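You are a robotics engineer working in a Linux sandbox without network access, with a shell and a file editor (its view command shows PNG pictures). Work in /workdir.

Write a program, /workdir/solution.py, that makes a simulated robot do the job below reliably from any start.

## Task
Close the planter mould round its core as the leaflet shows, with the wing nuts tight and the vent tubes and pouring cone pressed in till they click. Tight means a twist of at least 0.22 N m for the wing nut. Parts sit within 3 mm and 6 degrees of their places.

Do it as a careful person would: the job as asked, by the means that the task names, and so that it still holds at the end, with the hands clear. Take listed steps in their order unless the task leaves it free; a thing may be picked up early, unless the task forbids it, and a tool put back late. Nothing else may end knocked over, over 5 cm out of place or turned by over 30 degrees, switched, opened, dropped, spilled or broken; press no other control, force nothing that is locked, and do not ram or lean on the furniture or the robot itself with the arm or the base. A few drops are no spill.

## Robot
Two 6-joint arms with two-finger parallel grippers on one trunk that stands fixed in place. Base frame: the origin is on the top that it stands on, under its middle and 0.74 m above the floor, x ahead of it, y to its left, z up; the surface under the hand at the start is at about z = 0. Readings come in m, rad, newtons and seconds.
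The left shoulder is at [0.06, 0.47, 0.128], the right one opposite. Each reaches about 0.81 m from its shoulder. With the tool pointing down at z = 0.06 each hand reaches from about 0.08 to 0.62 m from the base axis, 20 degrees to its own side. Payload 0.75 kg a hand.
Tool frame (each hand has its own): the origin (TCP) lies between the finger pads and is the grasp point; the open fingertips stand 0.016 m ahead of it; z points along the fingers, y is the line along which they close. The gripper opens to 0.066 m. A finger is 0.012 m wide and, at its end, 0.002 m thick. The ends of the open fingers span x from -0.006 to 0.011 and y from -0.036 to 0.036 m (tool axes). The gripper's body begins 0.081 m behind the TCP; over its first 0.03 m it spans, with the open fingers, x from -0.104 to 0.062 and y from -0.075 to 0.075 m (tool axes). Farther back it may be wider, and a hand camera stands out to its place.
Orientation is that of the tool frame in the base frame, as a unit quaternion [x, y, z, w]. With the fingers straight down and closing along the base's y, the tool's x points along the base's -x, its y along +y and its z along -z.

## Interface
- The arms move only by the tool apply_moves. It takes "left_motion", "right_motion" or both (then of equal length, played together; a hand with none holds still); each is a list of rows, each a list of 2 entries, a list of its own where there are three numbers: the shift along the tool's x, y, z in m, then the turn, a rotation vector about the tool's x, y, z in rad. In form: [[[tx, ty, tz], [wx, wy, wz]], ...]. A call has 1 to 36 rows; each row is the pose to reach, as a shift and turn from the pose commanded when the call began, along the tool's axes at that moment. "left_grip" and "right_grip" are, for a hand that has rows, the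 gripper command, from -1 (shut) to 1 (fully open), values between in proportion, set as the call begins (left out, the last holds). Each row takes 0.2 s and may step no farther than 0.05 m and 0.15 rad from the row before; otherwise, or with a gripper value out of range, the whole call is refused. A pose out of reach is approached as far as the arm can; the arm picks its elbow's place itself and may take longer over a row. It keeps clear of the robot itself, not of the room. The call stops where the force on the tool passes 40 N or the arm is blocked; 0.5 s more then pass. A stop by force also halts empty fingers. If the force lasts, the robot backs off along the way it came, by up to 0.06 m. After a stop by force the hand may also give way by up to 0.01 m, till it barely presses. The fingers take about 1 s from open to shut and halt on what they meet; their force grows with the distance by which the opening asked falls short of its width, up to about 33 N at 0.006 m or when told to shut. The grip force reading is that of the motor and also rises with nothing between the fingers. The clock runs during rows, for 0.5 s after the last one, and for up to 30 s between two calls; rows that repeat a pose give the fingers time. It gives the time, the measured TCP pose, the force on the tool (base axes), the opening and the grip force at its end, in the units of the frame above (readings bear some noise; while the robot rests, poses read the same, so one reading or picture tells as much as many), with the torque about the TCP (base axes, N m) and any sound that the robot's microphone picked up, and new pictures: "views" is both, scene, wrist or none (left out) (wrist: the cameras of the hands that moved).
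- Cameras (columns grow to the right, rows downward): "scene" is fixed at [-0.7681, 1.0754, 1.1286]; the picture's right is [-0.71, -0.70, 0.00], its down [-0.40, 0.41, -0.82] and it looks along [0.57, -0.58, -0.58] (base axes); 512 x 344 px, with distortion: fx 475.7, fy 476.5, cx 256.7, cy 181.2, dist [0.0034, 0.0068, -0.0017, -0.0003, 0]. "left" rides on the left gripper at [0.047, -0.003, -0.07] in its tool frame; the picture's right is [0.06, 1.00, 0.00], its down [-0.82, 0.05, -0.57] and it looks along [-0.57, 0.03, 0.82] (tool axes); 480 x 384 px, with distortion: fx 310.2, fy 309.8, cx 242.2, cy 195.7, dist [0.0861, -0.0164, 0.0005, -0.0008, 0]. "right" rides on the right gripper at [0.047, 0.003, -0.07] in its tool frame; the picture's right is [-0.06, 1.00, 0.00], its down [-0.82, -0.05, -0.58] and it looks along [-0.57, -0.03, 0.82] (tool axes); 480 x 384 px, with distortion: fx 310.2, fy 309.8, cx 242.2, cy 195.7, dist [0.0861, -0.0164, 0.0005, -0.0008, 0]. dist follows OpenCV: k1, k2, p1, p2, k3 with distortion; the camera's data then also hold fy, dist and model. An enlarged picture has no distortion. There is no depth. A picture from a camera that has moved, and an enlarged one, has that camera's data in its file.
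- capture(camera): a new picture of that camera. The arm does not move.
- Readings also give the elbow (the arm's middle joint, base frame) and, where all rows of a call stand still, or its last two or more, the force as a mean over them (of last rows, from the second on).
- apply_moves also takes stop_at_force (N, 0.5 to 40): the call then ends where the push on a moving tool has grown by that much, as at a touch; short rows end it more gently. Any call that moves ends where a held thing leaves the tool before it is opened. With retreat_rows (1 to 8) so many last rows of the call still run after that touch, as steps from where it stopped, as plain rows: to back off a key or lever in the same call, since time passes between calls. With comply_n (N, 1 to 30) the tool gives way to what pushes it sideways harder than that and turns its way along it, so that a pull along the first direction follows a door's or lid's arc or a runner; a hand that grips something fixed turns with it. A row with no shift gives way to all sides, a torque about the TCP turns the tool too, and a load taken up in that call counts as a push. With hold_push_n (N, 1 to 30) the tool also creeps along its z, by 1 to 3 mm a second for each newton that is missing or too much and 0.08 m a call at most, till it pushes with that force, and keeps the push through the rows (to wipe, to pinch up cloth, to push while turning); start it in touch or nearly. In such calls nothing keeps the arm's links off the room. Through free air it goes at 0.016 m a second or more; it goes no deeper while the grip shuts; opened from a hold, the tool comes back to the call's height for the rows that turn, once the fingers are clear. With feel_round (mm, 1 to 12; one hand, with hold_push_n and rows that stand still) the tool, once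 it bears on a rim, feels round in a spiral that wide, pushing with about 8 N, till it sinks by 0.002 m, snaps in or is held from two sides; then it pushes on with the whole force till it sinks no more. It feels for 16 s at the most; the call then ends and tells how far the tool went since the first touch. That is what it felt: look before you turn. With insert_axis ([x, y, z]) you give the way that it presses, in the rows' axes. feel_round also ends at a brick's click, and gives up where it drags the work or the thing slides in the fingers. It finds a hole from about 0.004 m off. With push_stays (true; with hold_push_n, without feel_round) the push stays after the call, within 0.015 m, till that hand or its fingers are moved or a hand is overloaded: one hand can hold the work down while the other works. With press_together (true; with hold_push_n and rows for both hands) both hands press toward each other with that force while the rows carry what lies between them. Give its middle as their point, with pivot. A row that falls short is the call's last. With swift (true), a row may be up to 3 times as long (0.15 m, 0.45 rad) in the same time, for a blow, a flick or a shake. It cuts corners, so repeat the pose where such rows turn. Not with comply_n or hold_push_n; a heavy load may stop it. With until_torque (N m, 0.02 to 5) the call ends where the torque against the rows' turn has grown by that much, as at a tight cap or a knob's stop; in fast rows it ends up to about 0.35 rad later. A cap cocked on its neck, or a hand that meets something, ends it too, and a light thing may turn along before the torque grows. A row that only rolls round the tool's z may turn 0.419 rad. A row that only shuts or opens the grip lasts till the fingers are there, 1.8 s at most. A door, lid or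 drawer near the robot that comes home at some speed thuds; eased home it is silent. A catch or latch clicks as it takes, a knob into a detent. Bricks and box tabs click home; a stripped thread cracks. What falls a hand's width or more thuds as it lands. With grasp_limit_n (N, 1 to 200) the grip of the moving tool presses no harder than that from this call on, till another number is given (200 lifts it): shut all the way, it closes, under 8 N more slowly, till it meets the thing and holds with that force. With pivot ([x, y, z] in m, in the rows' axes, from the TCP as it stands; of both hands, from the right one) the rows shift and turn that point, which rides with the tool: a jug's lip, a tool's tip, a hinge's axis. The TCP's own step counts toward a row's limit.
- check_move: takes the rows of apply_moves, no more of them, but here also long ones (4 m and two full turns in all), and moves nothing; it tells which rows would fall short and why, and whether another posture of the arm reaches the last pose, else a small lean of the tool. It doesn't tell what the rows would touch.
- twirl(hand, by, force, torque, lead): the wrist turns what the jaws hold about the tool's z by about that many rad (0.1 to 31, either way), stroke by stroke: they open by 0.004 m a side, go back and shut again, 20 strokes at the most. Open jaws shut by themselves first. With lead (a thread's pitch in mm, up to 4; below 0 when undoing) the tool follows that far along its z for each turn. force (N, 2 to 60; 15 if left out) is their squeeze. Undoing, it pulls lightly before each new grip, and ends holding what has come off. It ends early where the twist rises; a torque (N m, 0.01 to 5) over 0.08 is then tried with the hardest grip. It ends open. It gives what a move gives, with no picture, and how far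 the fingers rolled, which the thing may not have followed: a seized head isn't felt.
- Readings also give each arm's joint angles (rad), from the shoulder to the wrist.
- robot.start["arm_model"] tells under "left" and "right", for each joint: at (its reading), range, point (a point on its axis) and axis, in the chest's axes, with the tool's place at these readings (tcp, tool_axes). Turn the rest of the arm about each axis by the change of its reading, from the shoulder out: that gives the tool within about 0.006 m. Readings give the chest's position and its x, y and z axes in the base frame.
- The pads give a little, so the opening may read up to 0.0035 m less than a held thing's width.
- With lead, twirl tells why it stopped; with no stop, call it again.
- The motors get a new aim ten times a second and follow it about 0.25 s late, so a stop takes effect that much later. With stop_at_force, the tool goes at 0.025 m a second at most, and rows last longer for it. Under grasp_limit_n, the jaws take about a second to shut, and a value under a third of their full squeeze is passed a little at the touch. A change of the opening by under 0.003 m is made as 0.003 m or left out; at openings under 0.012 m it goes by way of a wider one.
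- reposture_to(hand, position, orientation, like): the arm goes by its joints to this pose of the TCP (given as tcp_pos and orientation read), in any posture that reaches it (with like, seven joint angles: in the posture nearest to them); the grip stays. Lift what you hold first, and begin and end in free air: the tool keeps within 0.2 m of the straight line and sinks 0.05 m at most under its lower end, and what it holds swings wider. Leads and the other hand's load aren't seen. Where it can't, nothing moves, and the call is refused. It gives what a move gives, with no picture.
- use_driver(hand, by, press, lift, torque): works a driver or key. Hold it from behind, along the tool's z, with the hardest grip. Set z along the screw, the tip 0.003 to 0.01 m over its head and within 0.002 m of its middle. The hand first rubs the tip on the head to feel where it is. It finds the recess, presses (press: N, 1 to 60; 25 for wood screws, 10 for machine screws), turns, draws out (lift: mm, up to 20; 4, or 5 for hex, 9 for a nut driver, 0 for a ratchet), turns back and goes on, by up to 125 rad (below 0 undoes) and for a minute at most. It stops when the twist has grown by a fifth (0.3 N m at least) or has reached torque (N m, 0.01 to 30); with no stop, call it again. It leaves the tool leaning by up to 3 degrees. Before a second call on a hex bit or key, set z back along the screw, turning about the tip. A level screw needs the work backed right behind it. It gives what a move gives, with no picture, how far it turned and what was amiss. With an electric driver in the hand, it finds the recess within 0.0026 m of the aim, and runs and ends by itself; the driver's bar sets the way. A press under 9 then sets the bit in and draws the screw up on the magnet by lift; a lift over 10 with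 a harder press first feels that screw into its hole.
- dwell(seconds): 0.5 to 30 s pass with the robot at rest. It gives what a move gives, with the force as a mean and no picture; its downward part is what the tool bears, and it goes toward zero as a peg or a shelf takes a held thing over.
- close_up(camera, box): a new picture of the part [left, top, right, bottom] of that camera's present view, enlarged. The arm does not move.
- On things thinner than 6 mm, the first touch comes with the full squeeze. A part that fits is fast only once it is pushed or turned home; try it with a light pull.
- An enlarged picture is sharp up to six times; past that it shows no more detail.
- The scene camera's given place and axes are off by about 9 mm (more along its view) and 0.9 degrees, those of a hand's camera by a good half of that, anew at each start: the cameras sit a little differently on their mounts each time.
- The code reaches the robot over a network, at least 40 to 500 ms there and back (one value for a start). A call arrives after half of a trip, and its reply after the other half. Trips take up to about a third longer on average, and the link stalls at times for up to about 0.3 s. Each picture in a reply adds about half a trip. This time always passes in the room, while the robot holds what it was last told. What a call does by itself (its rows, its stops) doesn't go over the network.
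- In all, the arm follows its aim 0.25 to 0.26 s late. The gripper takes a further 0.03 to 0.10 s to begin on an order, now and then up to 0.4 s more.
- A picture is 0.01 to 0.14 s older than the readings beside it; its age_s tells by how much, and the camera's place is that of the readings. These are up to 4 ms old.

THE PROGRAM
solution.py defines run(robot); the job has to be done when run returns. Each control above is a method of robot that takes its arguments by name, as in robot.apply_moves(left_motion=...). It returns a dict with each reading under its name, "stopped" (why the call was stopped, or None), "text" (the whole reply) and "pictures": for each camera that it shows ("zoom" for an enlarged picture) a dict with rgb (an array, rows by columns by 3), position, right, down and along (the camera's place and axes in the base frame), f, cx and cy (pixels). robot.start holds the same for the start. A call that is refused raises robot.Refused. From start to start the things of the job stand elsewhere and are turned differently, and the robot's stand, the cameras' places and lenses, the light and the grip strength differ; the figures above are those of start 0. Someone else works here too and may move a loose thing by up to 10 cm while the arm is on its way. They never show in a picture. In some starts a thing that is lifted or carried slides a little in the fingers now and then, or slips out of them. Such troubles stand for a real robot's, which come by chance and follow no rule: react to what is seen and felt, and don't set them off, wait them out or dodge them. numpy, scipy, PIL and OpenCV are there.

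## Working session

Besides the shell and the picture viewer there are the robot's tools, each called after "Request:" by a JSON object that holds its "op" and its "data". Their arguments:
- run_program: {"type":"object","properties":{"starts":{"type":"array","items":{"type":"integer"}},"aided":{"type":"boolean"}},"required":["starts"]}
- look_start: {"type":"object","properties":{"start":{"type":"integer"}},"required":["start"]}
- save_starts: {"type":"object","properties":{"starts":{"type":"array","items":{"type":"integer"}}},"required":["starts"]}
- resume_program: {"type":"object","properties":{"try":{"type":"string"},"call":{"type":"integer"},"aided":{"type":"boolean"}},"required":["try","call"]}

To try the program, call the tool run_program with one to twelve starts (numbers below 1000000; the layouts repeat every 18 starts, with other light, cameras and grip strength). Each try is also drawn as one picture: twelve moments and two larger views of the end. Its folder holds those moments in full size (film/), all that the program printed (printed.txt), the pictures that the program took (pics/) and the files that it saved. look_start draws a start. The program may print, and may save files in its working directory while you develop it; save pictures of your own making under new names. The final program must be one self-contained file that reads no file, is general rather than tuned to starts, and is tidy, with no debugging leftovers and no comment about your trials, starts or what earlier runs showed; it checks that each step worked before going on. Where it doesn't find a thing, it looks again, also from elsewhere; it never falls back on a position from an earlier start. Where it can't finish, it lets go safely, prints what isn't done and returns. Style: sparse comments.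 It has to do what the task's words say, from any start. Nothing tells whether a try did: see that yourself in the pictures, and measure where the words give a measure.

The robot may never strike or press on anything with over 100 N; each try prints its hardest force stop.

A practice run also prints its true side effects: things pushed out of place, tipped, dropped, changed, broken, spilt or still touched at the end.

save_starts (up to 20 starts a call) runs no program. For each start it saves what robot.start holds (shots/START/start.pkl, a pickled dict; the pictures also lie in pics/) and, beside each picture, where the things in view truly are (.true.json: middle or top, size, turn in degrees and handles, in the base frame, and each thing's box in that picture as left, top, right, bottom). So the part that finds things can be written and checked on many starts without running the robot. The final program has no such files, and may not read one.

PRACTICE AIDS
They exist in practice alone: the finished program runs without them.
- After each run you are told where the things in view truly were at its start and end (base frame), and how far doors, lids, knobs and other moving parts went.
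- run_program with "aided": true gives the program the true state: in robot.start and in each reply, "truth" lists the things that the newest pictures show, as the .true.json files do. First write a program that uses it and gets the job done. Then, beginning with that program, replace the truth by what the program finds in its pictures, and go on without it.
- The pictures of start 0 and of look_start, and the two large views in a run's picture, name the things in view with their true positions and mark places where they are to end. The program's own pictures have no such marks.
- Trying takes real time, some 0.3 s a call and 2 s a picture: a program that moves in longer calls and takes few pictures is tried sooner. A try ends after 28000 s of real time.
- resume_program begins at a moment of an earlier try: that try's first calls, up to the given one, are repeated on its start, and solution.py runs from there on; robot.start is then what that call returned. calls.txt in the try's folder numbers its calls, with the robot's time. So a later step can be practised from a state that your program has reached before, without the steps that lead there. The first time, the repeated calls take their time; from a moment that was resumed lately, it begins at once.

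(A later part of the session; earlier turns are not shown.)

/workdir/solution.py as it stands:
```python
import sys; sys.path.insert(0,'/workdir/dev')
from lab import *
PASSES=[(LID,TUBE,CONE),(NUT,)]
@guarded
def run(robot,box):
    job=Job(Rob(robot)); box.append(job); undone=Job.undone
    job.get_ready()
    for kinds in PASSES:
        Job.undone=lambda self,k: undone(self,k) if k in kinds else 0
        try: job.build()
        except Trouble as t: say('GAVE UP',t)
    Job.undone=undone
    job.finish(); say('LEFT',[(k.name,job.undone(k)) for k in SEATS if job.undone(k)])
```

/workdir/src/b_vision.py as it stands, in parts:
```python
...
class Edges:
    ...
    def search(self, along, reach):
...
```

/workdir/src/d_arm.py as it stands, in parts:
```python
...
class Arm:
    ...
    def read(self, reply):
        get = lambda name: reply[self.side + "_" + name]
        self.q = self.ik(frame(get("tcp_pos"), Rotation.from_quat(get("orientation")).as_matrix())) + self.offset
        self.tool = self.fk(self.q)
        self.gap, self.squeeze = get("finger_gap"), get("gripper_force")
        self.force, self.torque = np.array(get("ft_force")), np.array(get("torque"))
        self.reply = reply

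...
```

```bash
cd /workdir; cat src/k_build.py; cat dev/lab.py
```

```text
# ---------------------------------------------------------------- building the mould

LID_TOP = 0.116
TIGHT = 0.4         # N m over the twist that is read while the nut runs free


def seats(radius, z, first=0, yaws=(0,)):
    return [turn(z=(first + 90 * k) * DEG) @ shift(radius * MM, 0, z * MM) @ turn(z=yaw * DEG)
            for k in range(4) for yaw in yaws]


SEATS = {CORE: seats(0, 23.5, 0, (0, 30, 60)), QUARTER: seats(0, 18, 45), CLIP: seats(82.3, 18), LID: seats(0, 108.1),
         NUT: seats(94, 116, 45, ROUND), TUBE: seats(43, 108.93, 0, ROUND), CONE: seats(0, 122.6, 0, (0, 30, 60))}


class Job(Porter):
    def sight(self, arm, place):
        """Looks at the held part and at where it goes; returns the plate's pose in that picture."""
        thing = arm.held
        self.check_hold(arm)
        thing.pose = arm.tool @ arm.hold
        shot = self.shoot(arm, np.r_[thing.points(), apply(self.plate.pose @ place, thing.kind.points)], 0.03)
        self.in_hand(arm, shot)
        return self.see_mould(shot, thing)

    def line_up(self, arm, place, point=(0, 0, 0), level=0.7 * MM):
        """Brings the held part to a place in the plate's frame, with the most care for one of its points."""
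        for again in (False, True):
            plate = self.sight(arm, place)
            T, P = plate @ place @ inv(arm.hold), apply(arm.hold, point)
            error = arm.error(T, P)
            self.note("off", np.round(error[:3] / MM, 1), np.round(error[3:] / DEG, 1))
            if arm.ease(arm.ik(T)) < -0.03:
                raise Trouble("the %s sits too crookedly in the fingers" % arm.held.kind.name)
            if again and norm(error[:2]) < 1.3 * level and abs(error[2]) < 0.003:
                break
            if norm(error[:3]) > 0.004:
                self.straight(arm, T, 0.01)
            arm.settle(T, P, level, 2 * MM, 0.6 * DEG, 5)
        return plate

    def height(self, arm, pose):
        """How far the held part is above a pose."""
        self.check_hold(arm)
        self.note("height", np.round(-arm.error(pose @ inv(arm.hold))[:3] / MM, 1), arm.force)
        return (arm.tool @ arm.hold)[2, 3] - pose[2, 3]

    def sink(self, arm, start, end, step=0.005):
        arm.follow(line(arm, start @ inv(arm.hold), end @ inv(arm.hold)), step=step, touching=True)
        return self.height(arm, end)

    def enter(self, arm, place, depth, point=(0, 0, 0), level=0.7 * MM, feel=None):
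        """Lines the part up at a place and gets it down by `depth` at least, by feel if need be."""
        for attempt in range(4):
            plate = self.line_up(arm, place, point, level)
            start, lead = plate @ place, 0.007 if feel else depth + 0.004
            gone = lead - self.sink(arm, start, start @ shift(z=-lead), 0.004)
            if feel or gone < depth and attempt:
                force, width = feel or (8, 4)
                arm.push(force, feel_round=width + attempt // 2)
                gone = -self.height(arm, start)
            if gone > depth and norm(arm.error(start @ inv(arm.hold), apply(arm.hold, point))[:2]) < 0.005:
                return plate
            self.straight(arm, shift(z=gone + 0.012) @ arm.tool, 0.01)
            arm.sync()
        raise Trouble("the %s did not go in" % arm.held.kind.name)

    def hover(self, arm, place):
        self.travel(arm, self.plate.pose @ place @ shift(z=0.01) @ inv(arm.hold))

    def over_pins(self, arm, seat):
        top = seat @ shift(z=0.022)
        self.hover(arm, top)
        plate = self.enter(arm, top, 0.012)
        self.sink(arm, plate @ seat @ shift(z=0.006), plate @ seat @ shift(z=-0.003))

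    def lower_quarter(self, arm, seat):
        top, foot = seat @ shift(0.002, 0, 0.095), (0.065, 0, 0)
        self.hover(arm, top)
        plate = self.enter(arm, top, 0.014, foot, 1 * MM)
        if self.sink(arm, plate @ top @ shift(z=-0.02), plate @ seat @ shift(0.001, 0, 0.02), 0.015) > 0.008:
            raise Trouble("a quarter stuck on its way down")
        self.enter(arm, seat @ shift(0.0005, 0, 0.017), 0.015, foot, 1 * MM)

    def lower_clip(self, arm, seat):
        top = seat @ shift(z=0.0933)
        self.hover(arm, top)
        self.enter(arm, top, 0.045, feel=(6, 3))

    def lower_nut(self, arm, seat):
        top = seat @ shift(z=0.014)
        self.hover(arm, top)
        self.enter(arm, top, 0.003, feel=(5, 2))

    def lower_tube(self, arm, seat):
        top = seat @ shift(z=0.0105)
        self.hover(arm, top)
        self.enter(arm, top, 0.006, feel=(5, 3))

    def lower_cone(self, arm, seat):
        top = seat @ shift(z=0.019)
        self.hover(arm, top)
        self.enter(arm, top, 0.008, feel=(8, 3))
        self.press(arm, arm.held, (16, 20, 24))

    def check_seat(self, arm, thing):
        """Returns how far the part stands above its seat."""
        off = inv(self.examine(arm, thing) @ thing.seat) @ thing.pose
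        middle = thing.kind.centre * [1, 1, 0]
        gap = apply(off, middle) - middle
        leeway = {NUT: 0.013, TUBE: 0.007, CONE: 0.012}.get(thing.kind)
        turned = angle(off[:3, 2], EZ) if leeway or thing.kind is CORE else norm(rotvec(off))
        if norm(gap[:2]) > 0.003 or gap[2] > (leeway or 0.003) or turned > (14 if thing.kind in (TUBE, CONE) else 6) * DEG:
            thing.seat = None
            raise Trouble("a %s did not sit right" % thing.kind.name)
        return gap[2]

    def from_above(self, thing, height, opening):
        """The arm and its posture for the fingertips standing upright at a height over the part's seat."""
        tools = self.plate.pose @ thing.seat @ np.array([turn(z=yaw * DEG) @ shift(z=height + TIP) @ DOWN for yaw in ROUND])
        obstacles, options = self.map([thing]), []
        for arm in self.arms:
            q = arm.ik(tools)
            room = obstacles.clearance(arm, q, hand_points(opening))
            ease = np.minimum(arm.ease(q), arm.ease(arm.ik(tools @ BACK)))
            options += zip(np.minimum(ease, 0.3) + 20 * np.minimum(room, 0.012) - 0.02 * abs(q[:, 5]), [arm] * len(q), q)
        return max(options, key=lambda o: o[0])[1:]

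    def press(self, arm, thing, forces):
        for force in forces:
            if arm.snaps == self.snaps[arm]:
                arm.push(force, 5)
                self.note("pressed", force, np.round(arm.tool[:3, 3] / MM, 1), arm.force, arm.gap)

    def click(self, arm, thing):
        """Presses a tube or the cone home: first held between the fingers, then with their tips."""
        kind = thing.kind
        for attempt in range(3):
            if any(a.snaps > self.snaps[a] for a in self.arms):
                break
            pinch = kind is TUBE and not attempt
            height, opening = (0.0365, 0.027) if pinch else (0.053, 0.006) if kind is TUBE else (0.04, 0.016)
            arm, q = self.from_above(thing, height, opening)
            self.travel(arm, arm.fk(q) @ BACK, OPEN if not pinch else opening)
            self.check_seat(arm, thing)
            T = arm.fk(q) @ shift(-0.0025)
            T[:2, 3] += apply(thing.pose, height * EZ)[:2] - arm.fk(q)[:2, 3]
            self.straight(arm, T @ shift(z=-0.02), opening=opening)
            self.straight(arm, T, 0.01)
            arm.settle(T, (0, 0, TIP), 1 * MM, 2 * MM, 1.5 * DEG, 4)
            if pinch:
                arm.set_fingers(0)
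            self.press(arm, thing, (16, 20) if pinch else (20, 25, 30))
            arm.set_fingers(opening)
            self.straight(arm, arm.tool @ BACK)
            thing.pose = self.plate.pose @ thing.seat
        else:
            if self.check_seat(arm, thing) > 0.0008 and not any(a.snaps > self.snaps[a] for a in self.arms):
                raise Trouble("a %s did not click" % kind.name)
        self.check_seat(arm, thing)

    def strokes(self, arm, T):
        """Turns a wing nut with the fingers as a fork, half a turn at a time, until it is tight."""
        end, free = 1.8, []
        arm.way = np.zeros(6)
        arm.send([arm.aim(np.r_[arm.ik(T)[:5], arm.q[5]], arm.way)])
        for _ in range(17):
            if not arm.roll(end - arm.q[5], wait=4, opening=0.026, until_torque=0.3):
                break
            free.append(arm.torque[2])
            error = arm.error(T)[:3]
            arm.roll(-np.pi - 0.5, wait=2, nudge=0.5 * error * (abs(error) > 0.7 * MM), opening=0.05)
            self.note("stroke", free[-1], np.round(error / MM, 1))
        else:
            return False
        for _ in range(12):
            self.note("twist", arm.torque[2], round(arm.q[5], 2), arm.force, np.round(arm.error(T)[:3] / MM, 1))
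            if arm.torque[2] > np.median(free or 0.15) + TIGHT:
                return True
            arm.roll(0.07)
        return False

    def tighten(self, arm, nut):
        arm, q = self.from_above(nut, 0.009, 0.05)
        place = inv(self.plate.pose) @ arm.fk(q)
        for _ in range(3):
            self.travel(arm, self.plate.pose @ place @ BACK, 0.05)
            self.check_seat(arm, nut)
            T = self.plate.pose @ place
            T[:2, 3] = (nut.pose[:2, 3] + (self.plate.pose @ nut.seat)[:2, 3]) / 2
            q = arm.ik(T)
            q[5] = wrap(q[5] + heading(T[:, 1]) - heading(nut.pose[:, 0]) - 60 * DEG + 0.3, np.pi) - 0.3
            T = arm.fk(q)
            self.go(arm, arm.ik(T @ shift(z=-0.03)))
            self.straight(arm, T, 0.01)
            arm.settle(T, (0, 0, TIP), 1 * MM, 2 * MM, 1.5 * DEG, 4)
            tight = self.strokes(arm, T)
            wings = heading(arm.tool[:, 1]) - (28 if tight else 60) * DEG
            nut.pose = frame((self.plate.pose @ nut.seat)[:3, 3], rot(wings * EZ))
            arm.set_fingers(0.05)
            self.straight(arm, arm.tool @ BACK)
            if self.check_seat(arm, nut) < 0.004 and tight:
                nut.seat = nut.seat @ turn(z=heading((inv(self.plate.pose @ nut.seat) @ nut.pose)[:, 0]))
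                return
        raise Trouble("a wing nut did not get tight")

    def open_seats(self, kind):
        """The seats still to be filled; the second of four parts goes opposite the first."""
        taken = [apply(t.seat, kind.centre)[:2] for t in self.seated(kind)]
        spots = [(seat, apply(seat, kind.centre)[:2]) for seat in SEATS[kind]]
        if len(taken) == 1 and kind in (QUARTER, NUT):
            return [seat for seat, p in spots if norm(p + taken[0]) < 0.02]
        return [seat for seat, p in spots if all(norm(p - other) > 0.02 for other in taken)]

    def mount(self, kind, rise, lower, secure):
        """Brings one more part to its seat."""
        for _ in range(6):
            try:
                unfinished = [t for t in self.seated(kind) if not t.done]
                if unfinished:
                    thing = unfinished[0]
                    arm, q = self.from_above(thing, kind.size[2] + 0.04, OPEN)
                    self.travel(arm, arm.fk(q), OPEN)
                else:
                    lift = shift(z=0.025 if kind is CLIP else 0)
                    arm, seat = self.fetch(kind, [s @ lift for s in self.open_seats(kind)], rise)
                    thing, seat = arm.held, seat @ inv(lift)
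                    self.snaps = {a: a.snaps for a in self.arms}
                    lower(arm, seat)
                    thing.seat = seat
                    self.let_go(arm, self.plate.pose @ seat @ shift(z={NUT: 0.008, TUBE: 0.002}.get(kind, 0)))
                secure(arm, thing)
                thing.pose, thing.done = self.plate.pose @ thing.seat, True
                return
            except (Trouble, self.robot.Refused) as trouble:
                self.note("TROUBLE", trouble)
                reason = trouble
                self.recover()
        raise Trouble(reason)

    def build(self):
        for kind, rise, lower, secure in ((CORE, 0.04, self.over_pins, self.check_seat),
                                          (QUARTER, 0.12, self.lower_quarter, self.check_seat),
                                          (CLIP, 0.09, self.lower_clip, self.check_seat),
                                          (LID, 0.04, self.over_pins, self.check_seat),
                                          (NUT, 0.03, self.lower_nut, self.tighten),
                                          (TUBE, 0.03, self.lower_tube, self.click),
                                          (CONE, 0.05, self.lower_cone, self.click)):
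            for _ in range(self.undone(kind)):
                self.note("step", kind)
                self.mount(kind, rise, lower, secure)

    def undone(self, kind):
        return kind.count - sum(t.done for t in self.seated(kind))

    def finish(self):
        self.recover()
        for arm in self.arms:
            try:
                if arm.held:
                    self.let_go(arm, arm.tool @ arm.hold)
                self.park(arm)
            except (Trouble, self.robot.Refused) as trouble:
                print("Could not clear the hands: %s." % trouble)


def run(robot):
    job = Job(robot)
    try:
        job.get_ready()
        job.build()
    except (Trouble, robot.Refused) as trouble:
        print("Stopped: %s." % trouble)
    job.finish()
    left = ["%d x %s" % (job.undone(kind), kind.name) for kind in SEATS if job.undone(kind)]
    print("Not done: %s." % ", ".join(left) if left else "The mould is closed.")
"""dev harness: checkpoints, logging, truth seeds"""
from eng import *
import copyreg, time, traceback, os
KINDS={k.name:k for k in list(globals().values()) if isinstance(k,Kind)}
def _kind(n): return KINDS[n]
copyreg.pickle(Kind,lambda k:(_kind,(k.name,)))
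def _view(u8,d):
    v=View.__new__(View); v.__dict__.update(d); v.rgb=u8.astype(np.float32); return v
copyreg.pickle(View,lambda v:(_view,(v.rgb.astype(np.float16),{k:x for k,x in v.__dict__.items() if k!='rgb'})))
def say(*a):
    with open('o.txt','a') as f: print(' '.join(' '.join(str(x).split()) if isinstance(x,np.ndarray) else str(x) for x in a),file=f)
def U(T): return np.round(untwist(T)*np.repeat([1e3,1/DEG],3),1)+0.0
import eng; eng.U=U
class Rob:
    def __init__(s,robot,n=0,start=None):
        s.r=robot; s.n=n; s.Refused=robot.Refused; s.start=start or robot.start; s.log=[]; s.truth={}; s.truths=[]; s.time=0; s.wall=0
    def __getattr__(s,name):
        if name.startswith('__'): raise AttributeError(name)
        def f(**k):
            t=time.time(); out=getattr(s.r,name)(**k); s.n+=1; s.wall+=time.time()-t
            s.time=out.get('time_s',s.time)
            if 'truth' in out:
                s.truth=out['truth']
                if name=='close_up': s.truths.append(s.truth)
            s.log.append((s.n,name,k,dict({a:b for a,b in out.items() if a!='pictures' and (a!='truth' or name=='close_up')},cams={c:{a:b for a,b in p.items() if a!='rgb'} for c,p in out.get('pictures',{}).items()})))
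            known=('time_s','left_','right_','chest ')
            extra=[l for l in out['text'].split('\n') if l and not l.startswith(known) and 'of its own' not in l and 'joints allow' not in l and not l.startswith('truth')]
            if extra or out['stopped']: name=='capture' or say('   [%d %s]'%(s.n,name),out['stopped'] or '',' | '.join(extra)[:400])
            return out
        return f
    def __reduce__(s): return (dict,(dict(n=s.n,start=s.start),))
def checkpoint(job,name):
    os.makedirs('/workdir/ck',exist_ok=True)
    pickle.dump(job,open('/workdir/ck/%s.pkl'%name,'wb'))
    say('== checkpoint',name,os.path.basename(os.getcwd()),'call',job.robot.n,'t=%.0f'%job.robot.time)
def restore(robot,name):
    job=pickle.load(open('/workdir/ck/%s.pkl'%name,'rb'))
    job.robot=Rob(robot,**job.robot)
    for a in job.arms: a.robot=job.robot
    return job
def snap(job,tag,shots,*fits):
    ims=[draw(s.view,[e for f in fits for e in f.edges if e.view is s.view]) for s in shots]
    cv2.imwrite('d_%04d_%s.jpg'%(job.robot.n,tag.replace(' ','')),np.hstack(ims))
def rel(a,b,c): O=frame(c); return U(inv(a@O)@b@O)
def note(self,what,*a):
    sp=lambda f:'%.2f/%d'%(f.support,f.seen)
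    if what=='cal': pass
    elif what=='first': say('  first',a[0].name,'%.2f %.2f'%(a[1].vote,a[1].quality),U(a[1].pose))
    elif what=='calibrated': say('  misfit %.1f %.1f'%(np.median(a[0].misfit),a[0].misfit.max()),U(self.plate.pose))
    elif what=='found':
        if a[1]: say('  found',a[0].name,'|'.join('%.2f (%.2f,%.2f)'%(f.support,*f.centre[:2]) for f in a[1][:a[0].count+1]))
    elif what=='stock': cv2.imwrite('top.png',top(self,a[0]))
    elif what=='step':
        n=sum(t.done for t in self.things); say('== step',n,a[0].name,'call',self.robot.n,'t=%.0f'%self.robot.time); pickle.dump(self,open('ck_%d.pkl'%n,'wb'))
    elif what=='mould':
        fit,shot=a; say('  mould',sp(fit),U(inv(self.plate.pose)@fit.pose)); snap(self,'m',[shot],fit,*[f for f in getattr(note,'held',[]) if f.edges[0].view is shot.view])
    elif what=='held':
        arm,firm,slid,shot=a; t=shot.tool(); say('  held',sp(firm),U(inv(t)@firm.pose@inv(arm.grasp)),sp(slid),U(inv(t)@slid.pose@inv(arm.grasp))); note.held=[slid if slid.support>firm.support+.1 else firm]
    elif what=='examine':
        thing,fits,shot,plate=a; ref=plate@thing.seat if thing.seat is not None else thing.pose
        say('  examine',*[x for f in fits for x in (sp(f),rel(ref,f.pose,thing.kind.centre*[1,1,0]))]); snap(self,'x',[shot],fits[0])
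    elif what=='locate':
        thing,fits,best,shot=a; say('  locate',[sp(f) for f in fits],U(inv(frame(thing.centre()))@best.pose@inv(thing.pose)@frame(thing.centre()))); snap(self,'l',[shot],best)
    elif what=='go':
        if a[2]<0.008: say('  go',a[0],np.round(a[1],2),'gap %.0f'%(a[2]*1e3),a[3])
    else: say(' ',what,*a)
def top(job,shots):
    G=np.mgrid[.72:-.08:-.001,.66:-.66:-.001].transpose(1,2,0); P=np.dstack([G,np.full(G.shape[:2],.01)]); best=np.full(G.shape[:2],9.); im=np.zeros(G.shape[:2]+(3,),np.float32)
    for sh in shots:
        uv=sh.pixels(P).astype(np.float32); free=cv2.remap(np.float32(1-silhouette(sh,[])),uv,None,cv2.INTER_NEAREST)
        d=np.where(free>0,norm(P[...,:2]-sh.camera()[:2,3],axis=2),9); m=d<best; best[m]=d[m]; im[m]=cv2.remap(sh.view.rgb,uv,None,cv2.INTER_LINEAR)[m]
    im=(np.clip(im*1.4,0,1)*255).astype(np.uint8)[:,:,::-1].copy()
    for t in job.things:
        for p in t.points()[t.points()[:,2]<.02][::2]: cv2.circle(im,(int((.66-p[1])*1e3),int((.72-p[0])*1e3)),1,(0,255,0),-1)
    return im
def resume(robot,path):
    job=pickle.load(open('/workdir/runs/'+path,'rb')); job.robot=Rob(robot,**job.robot)
    for a in job.arms: a.robot=job.robot
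    return job
Hands.note=note
def truth_pose(t):
    x,y,z=t['centre']; yaw=t['yaw']*DEG; n=t['name']
    if n=='mould plate': return PLATE,flat(x,y,yaw)
    if n=='mould core': return CORE,flat(x,y,0)
    if n=='mould quarter': return QUARTER,flat(x,y,yaw)@shift(-.061)
    if n=='flange clip': return CLIP,flat(x,y,yaw,.005)
    if n=='mould lid': return LID,flat(x,y,yaw)
    if n=='wing nut': return NUT,flat(x,y,yaw,.009)@turn(x=np.pi/2)@shift(z=-.0115)
    if n=='vent tube': return TUBE,flat(x,y,yaw+np.pi/2,.0065)@turn(x=np.pi/2)@shift(z=-.0245)
    if n=='pouring cone': return CONE,flat(x,y,0)
def watchdog(cpu=2500,wall=4500):
    import threading
    t0=time.time(); c0=time.process_time()
    def watch():
        while True:
            threading.Event().wait(5)
            if time.process_time()-c0>cpu or time.time()-t0>wall: say('WATCHDOG'); os._exit(1)
    threading.Thread(target=watch,daemon=True).start()
def guarded(f):
    def run(robot):
        box=[]; t=time.time(); watchdog(); pickle.dump(robot.start,open('start.pkl','wb'))
        try: f(robot,box)
        except Exception: say(traceback.format_exc())
        if box:
            r=box[0].robot; pickle.dump(r.log,open('log.pkl','wb'))
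            say('calls',r.n,'sim %.0f'%r.time,'wall %.0f'%(time.time()-t),'in calls %.0f'%r.wall,'cpu %.0f'%time.process_time())
    return run

def truths(job,name):
    return [(t['centre'],t['yaw'],t['tilt']) for t in job.robot.truth if name in t['name']]

import json
class Replay:
    """gives back a run's replies in order, whatever is asked"""
    class Refused(Exception): pass
    def __init__(s,folder):
        s.folder=folder; s.log=pickle.load(open(folder+'/log.pkl','rb')); s.start=pickle.load(open(folder+'/start.pkl','rb')); s.k=0
        s.files=sorted((f for f in glob.glob(folder+'/pics/*.png') if '/000_' not in f),key=lambda f:int(os.path.basename(f).split('_')[0]))
    def __getattr__(s,name):
        def f(**k):
            n,nm,args,out=s.log[s.k]; s.k+=1; assert nm==name,(n,nm,name)
            out=dict(out,pictures={})
            for cam in out['cams']: out['pictures'][cam]=dict(out['cams'][cam],rgb=cv2.imread(s.files.pop(0))[:,:,::-1].copy())
            return out
        return f
def all_truths(lists):
    out={}
    for L in lists:
        for t in L: out[t['name'],round(t['centre'][0],2),round(t['centre'][1],2)]=t
    return list(out.values())
class Run:
    """offline access to a run's pictures"""
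    def __init__(s,name,ck=None):
        s.folder=glob.glob('/workdir/runs/%s*'%name)[0]; s.log=pickle.load(open(s.folder+'/log.pkl','rb'))
        s.by={n:(nm,a,o) for n,nm,a,o in s.log}
        fs=sorted((f for f in glob.glob(s.folder+'/pics/*.png') if '/000_' not in f),key=lambda f:int(os.path.basename(f).split('_')[0]))
        s.pics=dict(zip([n for n,nm,a,o in s.log for c in o['cams']],fs))
        s.load(ck)
    def load(s,ck=None):
        s.job=pickle.load(open(s.folder+'/ck_%d.pkl'%ck if ck is not None else sorted(glob.glob(s.folder+'/ck_*.pkl'))[0],'rb')); return s.job
    def shot(s,n):
        nm,a,o=s.by[n]; arm=[x for x in s.job.arms if x.side==a['camera']][0]
        for k in range(n,0,-1):
            if k in s.by and arm.side+'_tcp_pos' in s.by[k][2]: arm.read(s.by[k][2]); break
        return Shot(arm,dict(o['cams']['zoom'],rgb=cv2.imread(s.pics[n])[:,:,::-1].copy()))
    def truth(s,n,name=''):
        return [t for t in s.by[n][2].get('truth',[]) if name in t['name']]
```

```bash
cd /workdir; cat > dev/build.py <<'EOF'
"""concatenates src/*.py into solution.py, without the dev notes"""
import glob, re, ast, sys
HEAD='''"""Closes the planter mould: core, quarters, clips, lid, wing nuts, vent tubes and pouring cone, in that order.

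The wrist cameras find the parts by fitting their shapes to the pictures. Each part is seen in the fingers together
with its place before it goes in, and is looked at again after it has been let go.
"""
'''
parts=[open(f).read().strip('\n') for f in sorted(glob.glob('/workdir/src/[a-y]_*.py'))]
text=HEAD+'\n\n\n'.join(parts)+'\n'
tree=ast.parse(text); lines=text.split('\n'); drop=set()
def is_note(n): return isinstance(n,ast.Expr) and isinstance(n.value,ast.Call) and isinstance(n.value.func,ast.Attribute) and n.value.func.attr=='note'
for n in ast.walk(tree):
    if isinstance(n,ast.FunctionDef) and n.name=='note': drop|=set(range(n.lineno-2,n.end_lineno))
    for field in ('body','orelse'):
        b=getattr(n,field,None)
        if isinstance(b,list) and b:
            if all(is_note(x) for x in b): print('WARNING only notes in block at',b[0].lineno,lines[b[0].lineno-1])
            for x in b:
                if is_note(x): drop|=set(range(x.lineno-1,x.end_lineno))
text='\n'.join(l for k,l in enumerate(lines) if k not in drop)
compile(text,'solution.py','exec')
assert 'note' not in text and not re.search(r'\bU\(',text)
out=sys.argv[1] if len(sys.argv)>1 else '/workdir/solution.py'
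open(out,'w').write(text)
print(out,len(text.split('\n')),'lines; longest',max(map(len,text.split('\n'))))
EOF
python dev/build.py tmp/sol.py; grep -n "wing nut call" runs/041_start1/o.txt; awk '/wing nut call/{f=1} f' runs/041_start1/o.txt | cut -c1-170 | head -150
```

```text
WARNING only notes in block at 1712                 self.note("trouble in recover", trouble)
172:== step 4 wing nut call 642 t=1430
209:== step 5 wing nut call 698 t=1579
271:== step 6 wing nut call 815 t=1844
309:== step 7 wing nut call 877 t=2000
== step 4 wing nut call 642 t=1430
  plans [np.float64(0.8), np.float64(1.5), np.float64(2.8), inf] [43, 44, 21, 12]
  take wing nut right [ 0.332 -0.537 0.009] [-0. -0.97 -0.26] 0
  locate ['0.67/120', '0.49/120', '0.66/120', '0.67/120', '0.63/120', '0.61/120', '0.58/120'] [ -1. -3.9 0.3 3. -3.1 -17.3]
  plans [np.float64(0.4), np.float64(1.5), np.float64(2.8), inf] [40, 44, 21, 12]
  take wing nut right [ 0.331 -0.541 0.009] [-0. -0.97 -0.26] 0
  locate ['0.67/120', '0.65/120', '0.68/120', '0.67/120', '0.64/120', '0.66/120', '0.65/120'] [-1.1 0.3 -0.1 -0.2 2.3 -1.1]
  at [-0.3 -1.2 0. -0.2 -0.3 0.2]
  gap 0.0389 29.3
  held 0.67/220 [ 1.1 -0.1 -1.4 -0.1 -0.8 -0.3] 0.69/220 [ 1.7 0. -2.2 0. -1.3 -0.4]
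  mould 0.61/290 [ 0.3 1.2 0.1 -0.2 0.3 -0.2]
  off [ 3.4 0.7 -11.3] [ 0.3 1.3 -0.5]
  held 0.70/220 [ 0.9 -0.1 -1.3 -0.1 -0.7 -0.2] 0.70/220 [ 1.4 -0.1 -2. -0.4 -1. -0.4]
  mould 0.63/291 [ 0.2 0.9 0.6 -0.2 0.3 -0.1]
  off [ 0.1 -0. 1.8] [ 0. -0.3 0.4]
  height [1.5 0.8 3.1] [-6.7 -3.9 4.4]
   [658 apply_moves]  the right tool went since the first touch: [-0.0021, -0.0017, -0.0028]
  height [-0.2 -1. -6.7] [8.4 7.8 8.6]
  mould 0.77/224 [ 1.3 0.8 0.3 -0.2 0.1 0. ]
  examine 0.62/210 [ 1.3 0. 8.7 0.8 1.3 -1.1] 0.63/209 [ 2. -0.1 8.8 0.6 -2.5 -0.9]
  stroke 0.15 [ 0.3 0.1 -0.1]
  stroke 0.14 [-2.3 0.4 -2.5]
  stroke 0.15 [-0.5 0.3 1.4]
  stroke 0.14 [ 0.2 0.6 -0.6]
  stroke 0.13 [-1.1 0.3 -1.5]
  stroke 0.15 [-0.3 0.5 0.4]
  stroke 0.15 [-0.3 0.5 -2.3]
  stroke 0.15 [-0.4 0.7 1.6]
  stroke 0.15 [-0.1 0.8 -0.1]
  stroke 0.16 [-0.5 0.5 -0.2]
  stroke 0.18 [-1.3 0.6 -1.3]
  stroke 0.08 [-0.8 0.7 1.2]
   [694 apply_moves] stopped in row 13 (right hand): the torque grew by the amount asked; the commanded pose is now the measured one stopped in row 13 (right hand): the t
  twist -0.08 1.72 [-5.5 -6.7 -0.4] [0.8 1.2 0.6]
  twist 0.82 1.76 [1.2 0.7 1.4] [1. 1.2 0.6]
  mould 0.79/57 [1.1 0.7 0. 0. 0.1 0. ]
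  examine 0.57/220 [ -0.3 -0.8 2. -0.4 -1.1 146.4] 0.59/220 [ -0.2 -1.3 2.9 -1.3 -0.8 146. ]
== step 5 wing nut call 698 t=1579
  plans [inf, inf, inf] [21, 44, 12]
  relay (np.float64(2.7), 'right', array([  94.3, -219.9,    9.2,   29.6,  110.4,  110.4]))
  take wing nut right [ 0.473 -0.094 0.009] [-0. -1. -0.] 0.3
  locate ['0.73/117', '0.72/117', '0.72/117', '0.70/120', '0.68/117', '0.71/120', '0.68/116'] [-2.3 1.5 -0.2 -0.9 -1.2 -5.4]
  at [ 0.6 -0.9 0. -0.1 -0.2 0. ]
  gap 0.0389 29.0
  held 0.50/220 [-0.3 0. -0.6 0.2 3.1 0. ] 0.61/220 [-0.6 0. -1.3 0.2 6.4 0. ]
  plans [np.float64(1.7), inf, inf] [45, 44, 12]
  take wing nut left [ 0.1 -0.21 0.009] [-0. -0.77 -0.64] 0.3
  locate ['0.58/45', '0.49/120', '0.75/120', '0.42/104', '0.44/92', '0.37/120', '0.71/120'] [-0.9 -5.9 0.2 9.5 15.2 3.2]
  plans [np.float64(1.7), inf, inf] [44, 44, 12]
  take wing nut left [ 0.099 -0.216 0.01 ] [-0. -0.77 -0.64] 0.3
  locate ['0.59/120', '0.46/120', '0.48/120', '0.75/120', '0.38/111', '0.60/120', '0.42/112'] [ -5.2 1.7 0.7 -10.5 -16.1 -2.2]
  plans [np.float64(1.6), inf, inf] [44, 44, 12]
  take wing nut left [ 0.095 -0.213 0.011] [-0. -0.77 -0.64] 0.3
  locate ['0.48/120', '0.48/52', '0.45/120', '0.41/120', '0.43/120', '0.46/120', '0.36/120', '0.40/120'] [ 6. 4.2 -1.9 -4. -3.3 -0.2]
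  plans [np.float64(1.4), inf, inf] [45, 44, 12]
  take wing nut left [ 0.1 -0.209 0.009] [-0. -0.87 -0.5 ] 0
  locate ['0.47/81', '0.45/120', '0.46/120', '0.46/120', '0.44/120', '0.48/120', '0.49/120'] [-0.5 0.1 0.1 4.9 9.1 -6.6]
  plans [np.float64(1.5), inf, inf] [45, 44, 12]
  take wing nut left [ 0.1 -0.208 0.01 ] [-0. -0.87 -0.5 ] 0
  locate ['0.52/114', '0.46/120', '0.48/120', '0.47/120', '0.51/120', '0.49/120', '0.52/120'] [ 0.1 -0.2 0.2 5.2 9.6 -3.2]
  plans [np.float64(1.9), inf, inf] [45, 44, 12]
  take wing nut left [ 0.1 -0.208 0.01 ] [-0. -0.87 -0.5 ] 0
  locate ['0.51/50', '0.47/120', '0.45/120', '0.48/120', '0.41/102', '0.42/95', '0.48/120', '0.47/120'] [ 0.7 -1. 0.3 -8.8 -14. 16. ]
  plans [np.float64(0.9), inf, inf] [41, 44, 12]
  take wing nut left [ 0.101 -0.209 0.011] [-0. -0.87 -0.5 ] 0
  locate ['0.50/95', '0.47/120', '0.47/120', '0.46/120', '0.44/89', '0.37/103', '0.43/120', '0.48/120'] [-1. 0.2 0.4 1.2 5.1 -7.7]
  at [ 0.9 0. -0.9 -0.1 0.4 0. ]
  gap 0.0389 28.7
  held 0.35/220 [ 1.2 -0.2 0.4 -0.2 -3.7 -1.1] 0.62/220 [ 3.5 0.3 3.5 0.8 -16.4 0.8]
  mould 0.70/272 [-0.6 -1.2 0. -0.5 0.5 -0.2]
  off [ 2.4 -0.9 -8.5] [-12.9 -11. -0.3]
  held 0.52/220 [-0.9 0. 0.4 -0.2 3.2 0.1] 0.57/220 [-1.7 0.1 0.5 -0.1 6.1 -0.2]
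  mould 0.72/300 [-0.9 -0.5 0.5 -0.4 0.5 0. ]
  off [-1. 1.7 0.3] [1.9 2.5 0. ]
  height [-0.6 -0.7 1.3] [-1.8 0.2 6.1]
   [772 apply_moves]  the left tool went since the first touch: [-0.0002, -0.0005, -0.0014]
  height [-0.7 -1.3 -7.2] [0.2 5.5 9.2]
  mould 0.68/225 [ 0.4 0.4 -0.4 -0.1 0.7 0.1]
  examine 0.61/220 [-0.6 0.6 9. -0.5 -0.9 1.9] 0.62/220 [-0.9 0.5 8.4 -0.4 0.2 1.5]
  stroke 0.16 [ 1.2 -0.1 -1.5]
  stroke 0.18 [ 0.9 -0.4 -0.9]
  stroke 0.11 [ 0.8 -0.4 -0.9]
  stroke 0.13 [ 0.5 0.2 -0.6]
  stroke 0.11 [ 1.3 -0.1 -0.2]
  stroke 0.15 [ 0.4 -0.7 -0.2]
  stroke 0.11 [ 0. 0. -0.2]
  stroke 0.13 [ 0.1 -0.1 -0.2]
  stroke 0.14 [0.7 0.1 0. ]
  stroke 0.17 [ 0.1 -0.9 0.1]
  stroke 0.16 [ 0. -0.1 -0.1]
  stroke 0.21 [ 0.7 -0.2 -0.1]
   [808 apply_moves] stopped in row 9 (left hand): the torque grew by the amount asked; the commanded pose is now the measured one stopped in row 9 (left hand): the torqu
  twist -0.13 -0.58 [-0.7 0.6 0.3] [-2.7 1.4 -0.2]
  twist 0.12 -0.54 [-0.3 -0.8 0.6] [-3.2 1.6 -0.1]
  twist 0.13 -0.47 [-0.1 0.1 -0.5] [-3.6 1.3 -0.1]
  twist 0.14 -0.4 [-0.2 1.4 -0.2] [-3.4 1. -0.1]
  twist 0.58 -0.33 [-1.6 2.2 -2.8] [-3.2 1.6 -0.1]
  mould 0.76/233 [ 0.7 0.1 0.3 -0.3 0.7 -0.2]
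  examine 0.60/220 [ -0.6 0.1 1.3 -1.3 -2.2 -47.3] 0.58/220 [ -0.8 0.5 1.8 -0.8 -0.7 -47.8]
== step 6 wing nut call 815 t=1844
  plans [np.float64(1.9), inf] [44, 12]
  take wing nut right [ 0.258 -0.308 0.009] [-0. -0.97 -0.26] 0
  locate ['0.68/120', '0.68/120', '0.68/120', '0.65/120', '0.68/120', '0.66/120', '0.66/120'] [-0.2 0.2 -0.2 -2.6 -0.4 -2.3]
  at [ 1.6 -0.3 0.9 -0.3 0.2 0. ]
  gap 0.0389 29.4
  held 0.69/220 [-0.2 0. -1.4 0.7 -0.7 -0.7] 0.69/220 [ 0.2 0.3 -2.1 1.5 -0.8 -0.5]
  mould 0.60/281 [ 0.4 0.1 -0.4 -0.2 0.3 -0.4]
  off [ 0.4 2.4 -7.3] [ 0.5 0.9 -1.2]
  held 0.70/220 [-0.1 0. -1.4 0.7 -1. -0.6] 0.69/220 [ 0.1 0.1 -1.9 1.1 -0.8 -0.8]
  mould 0.62/276 [ 0. 0.2 -0.4 -0.2 0.3 -0.3]
  off [1.3 0.7 0.6] [0.4 0.4 0.1]
  height [-0.5 1.2 1.6] [-1.3 0.3 3.6]
   [835 apply_moves]  the right tool went since the first touch: [-0.0003, 0.0, -0.0026]
  height [-1.2 0.9 -8.9] [-2.2 -7.4 9.6]
  mould 0.63/240 [ 0.1 0.2 -0.2 -0.4 0.2 0. ]
  examine 0.58/220 [ 1.1 0.5 7.4 0.1 0.5 -0.6] 0.59/220 [ 1.3 0.6 7.9 0. 0. -0.6]
  stroke 0.16 [-0. -0.1 -0.1]
  stroke 0.15 [-0.1 0. -0.1]
  stroke 0.2 [-0.5 0.1 -0.6]
  stroke 0.13 [-0.7 0. -0.9]
  stroke 0.14 [ 0.2 0.4 -1.2]
  stroke 0.14 [-0.4 0.1 -1.3]
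  stroke 0.19 [-0.3 0.4 -1. ]
  stroke 0.15 [ 0.4 0.9 -0. ]
  stroke 0.16 [ 0.1 0.5 -0.4]
  stroke 0.2 [-0.8 0. -0.4]
  stroke 0.12 [ 0. 0.7 -0.5]
  stroke 0.13 [-0.7 0.2 -0.5]
   [869 apply_moves] stopped in row 9 (right hand): the torque grew by the amount asked; the commanded pose is now the measured one stopped in row 9 (right hand): the tor
  twist -0.12 -0.52 [-0.8 -3.5 -1.6] [ 0.3 -2.3 -1.1]
  twist 0.13 -0.48 [1.9 2.8 1. ] [ 0.5 -3.4 -1.1]
  twist 0.16 -0.4 [ 0.3 -1.4 -0.4] [ 0.5 -3.2 -1.1]
  twist 0.13 -0.33 [ 0.6 0. -0.4] [ 0.5 -3.1 -1.2]
  twist 0.49 -0.27 [ 0.1 -3.9 -3.1] [ 0.4 -3.4 -1.2]
  twist 1.22 -0.23 [ 2.4 -0.9 0.3] [ 0.8 -3.9 -1.2]
  mould 0.63/228 [-0.5 0.9 0.1 -0.4 0.2 -0.1]
  examine 0.68/220 [ 1. 0. -0.2 -1.7 -0.7 -52.7] 0.65/220 [ 1.1 0.1 0.3 -1.8 -0.9 -52.7]
== step 7 wing nut call 877 t=2000
  plans [inf] [12]
  relay (np.float64(3.4), 'right', array([ 100. , -221.4,    9.2,    0. ,  127.3,  127.3]))
  take wing nut right [ 0.555 -0.312 0.009] [ 0.24 -0.97 -0.09] inf
  locate ['0.81/85', '0.78/80', '0.79/78', '0.82/95', '0.78/97', '0.82/98', '0.78/97'] [ 0.7 -1.7 0. -8.3 8.8 0.4]
  at [ 0.5 0.2 -1.6 -0.3 -0.1 -0.1]
  gap 0.0149 29.8
  TROUBLE the fingers did not close on a wing nut
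  plans [inf] [12]
  relay (np.float64(3.4), 'right', array([ 100. , -221.4,    9.2,    0. ,  127.3,  127.3]))
  take wing nut right [ 0.555 -0.314 0.009] [ 0.26 -0.97 -0. ] inf
  locate ['0.81/113', '0.80/103', '0.81/105', '0.79/120', '0.76/120', '0.73/98', '0.75/120'] [ 2.7 1.7 -0.3 4. -4.9 -5.5]
  at [ 0.9 1.2 -1.4 -0.7 0.5 0.1]Traceback (most recent call last):
  File "/workdir/dev/build.py", line 22, in <module>
    compile(text,'solution.py','exec')
    ~~~~~~~^^^^^^^^^^^^^^^^^^^^^^^^^^^
  File "solution.py", line 1698
    LID_TOP = 0.116
IndentationError: expected an indented block after 'except' statement on line 1693
```

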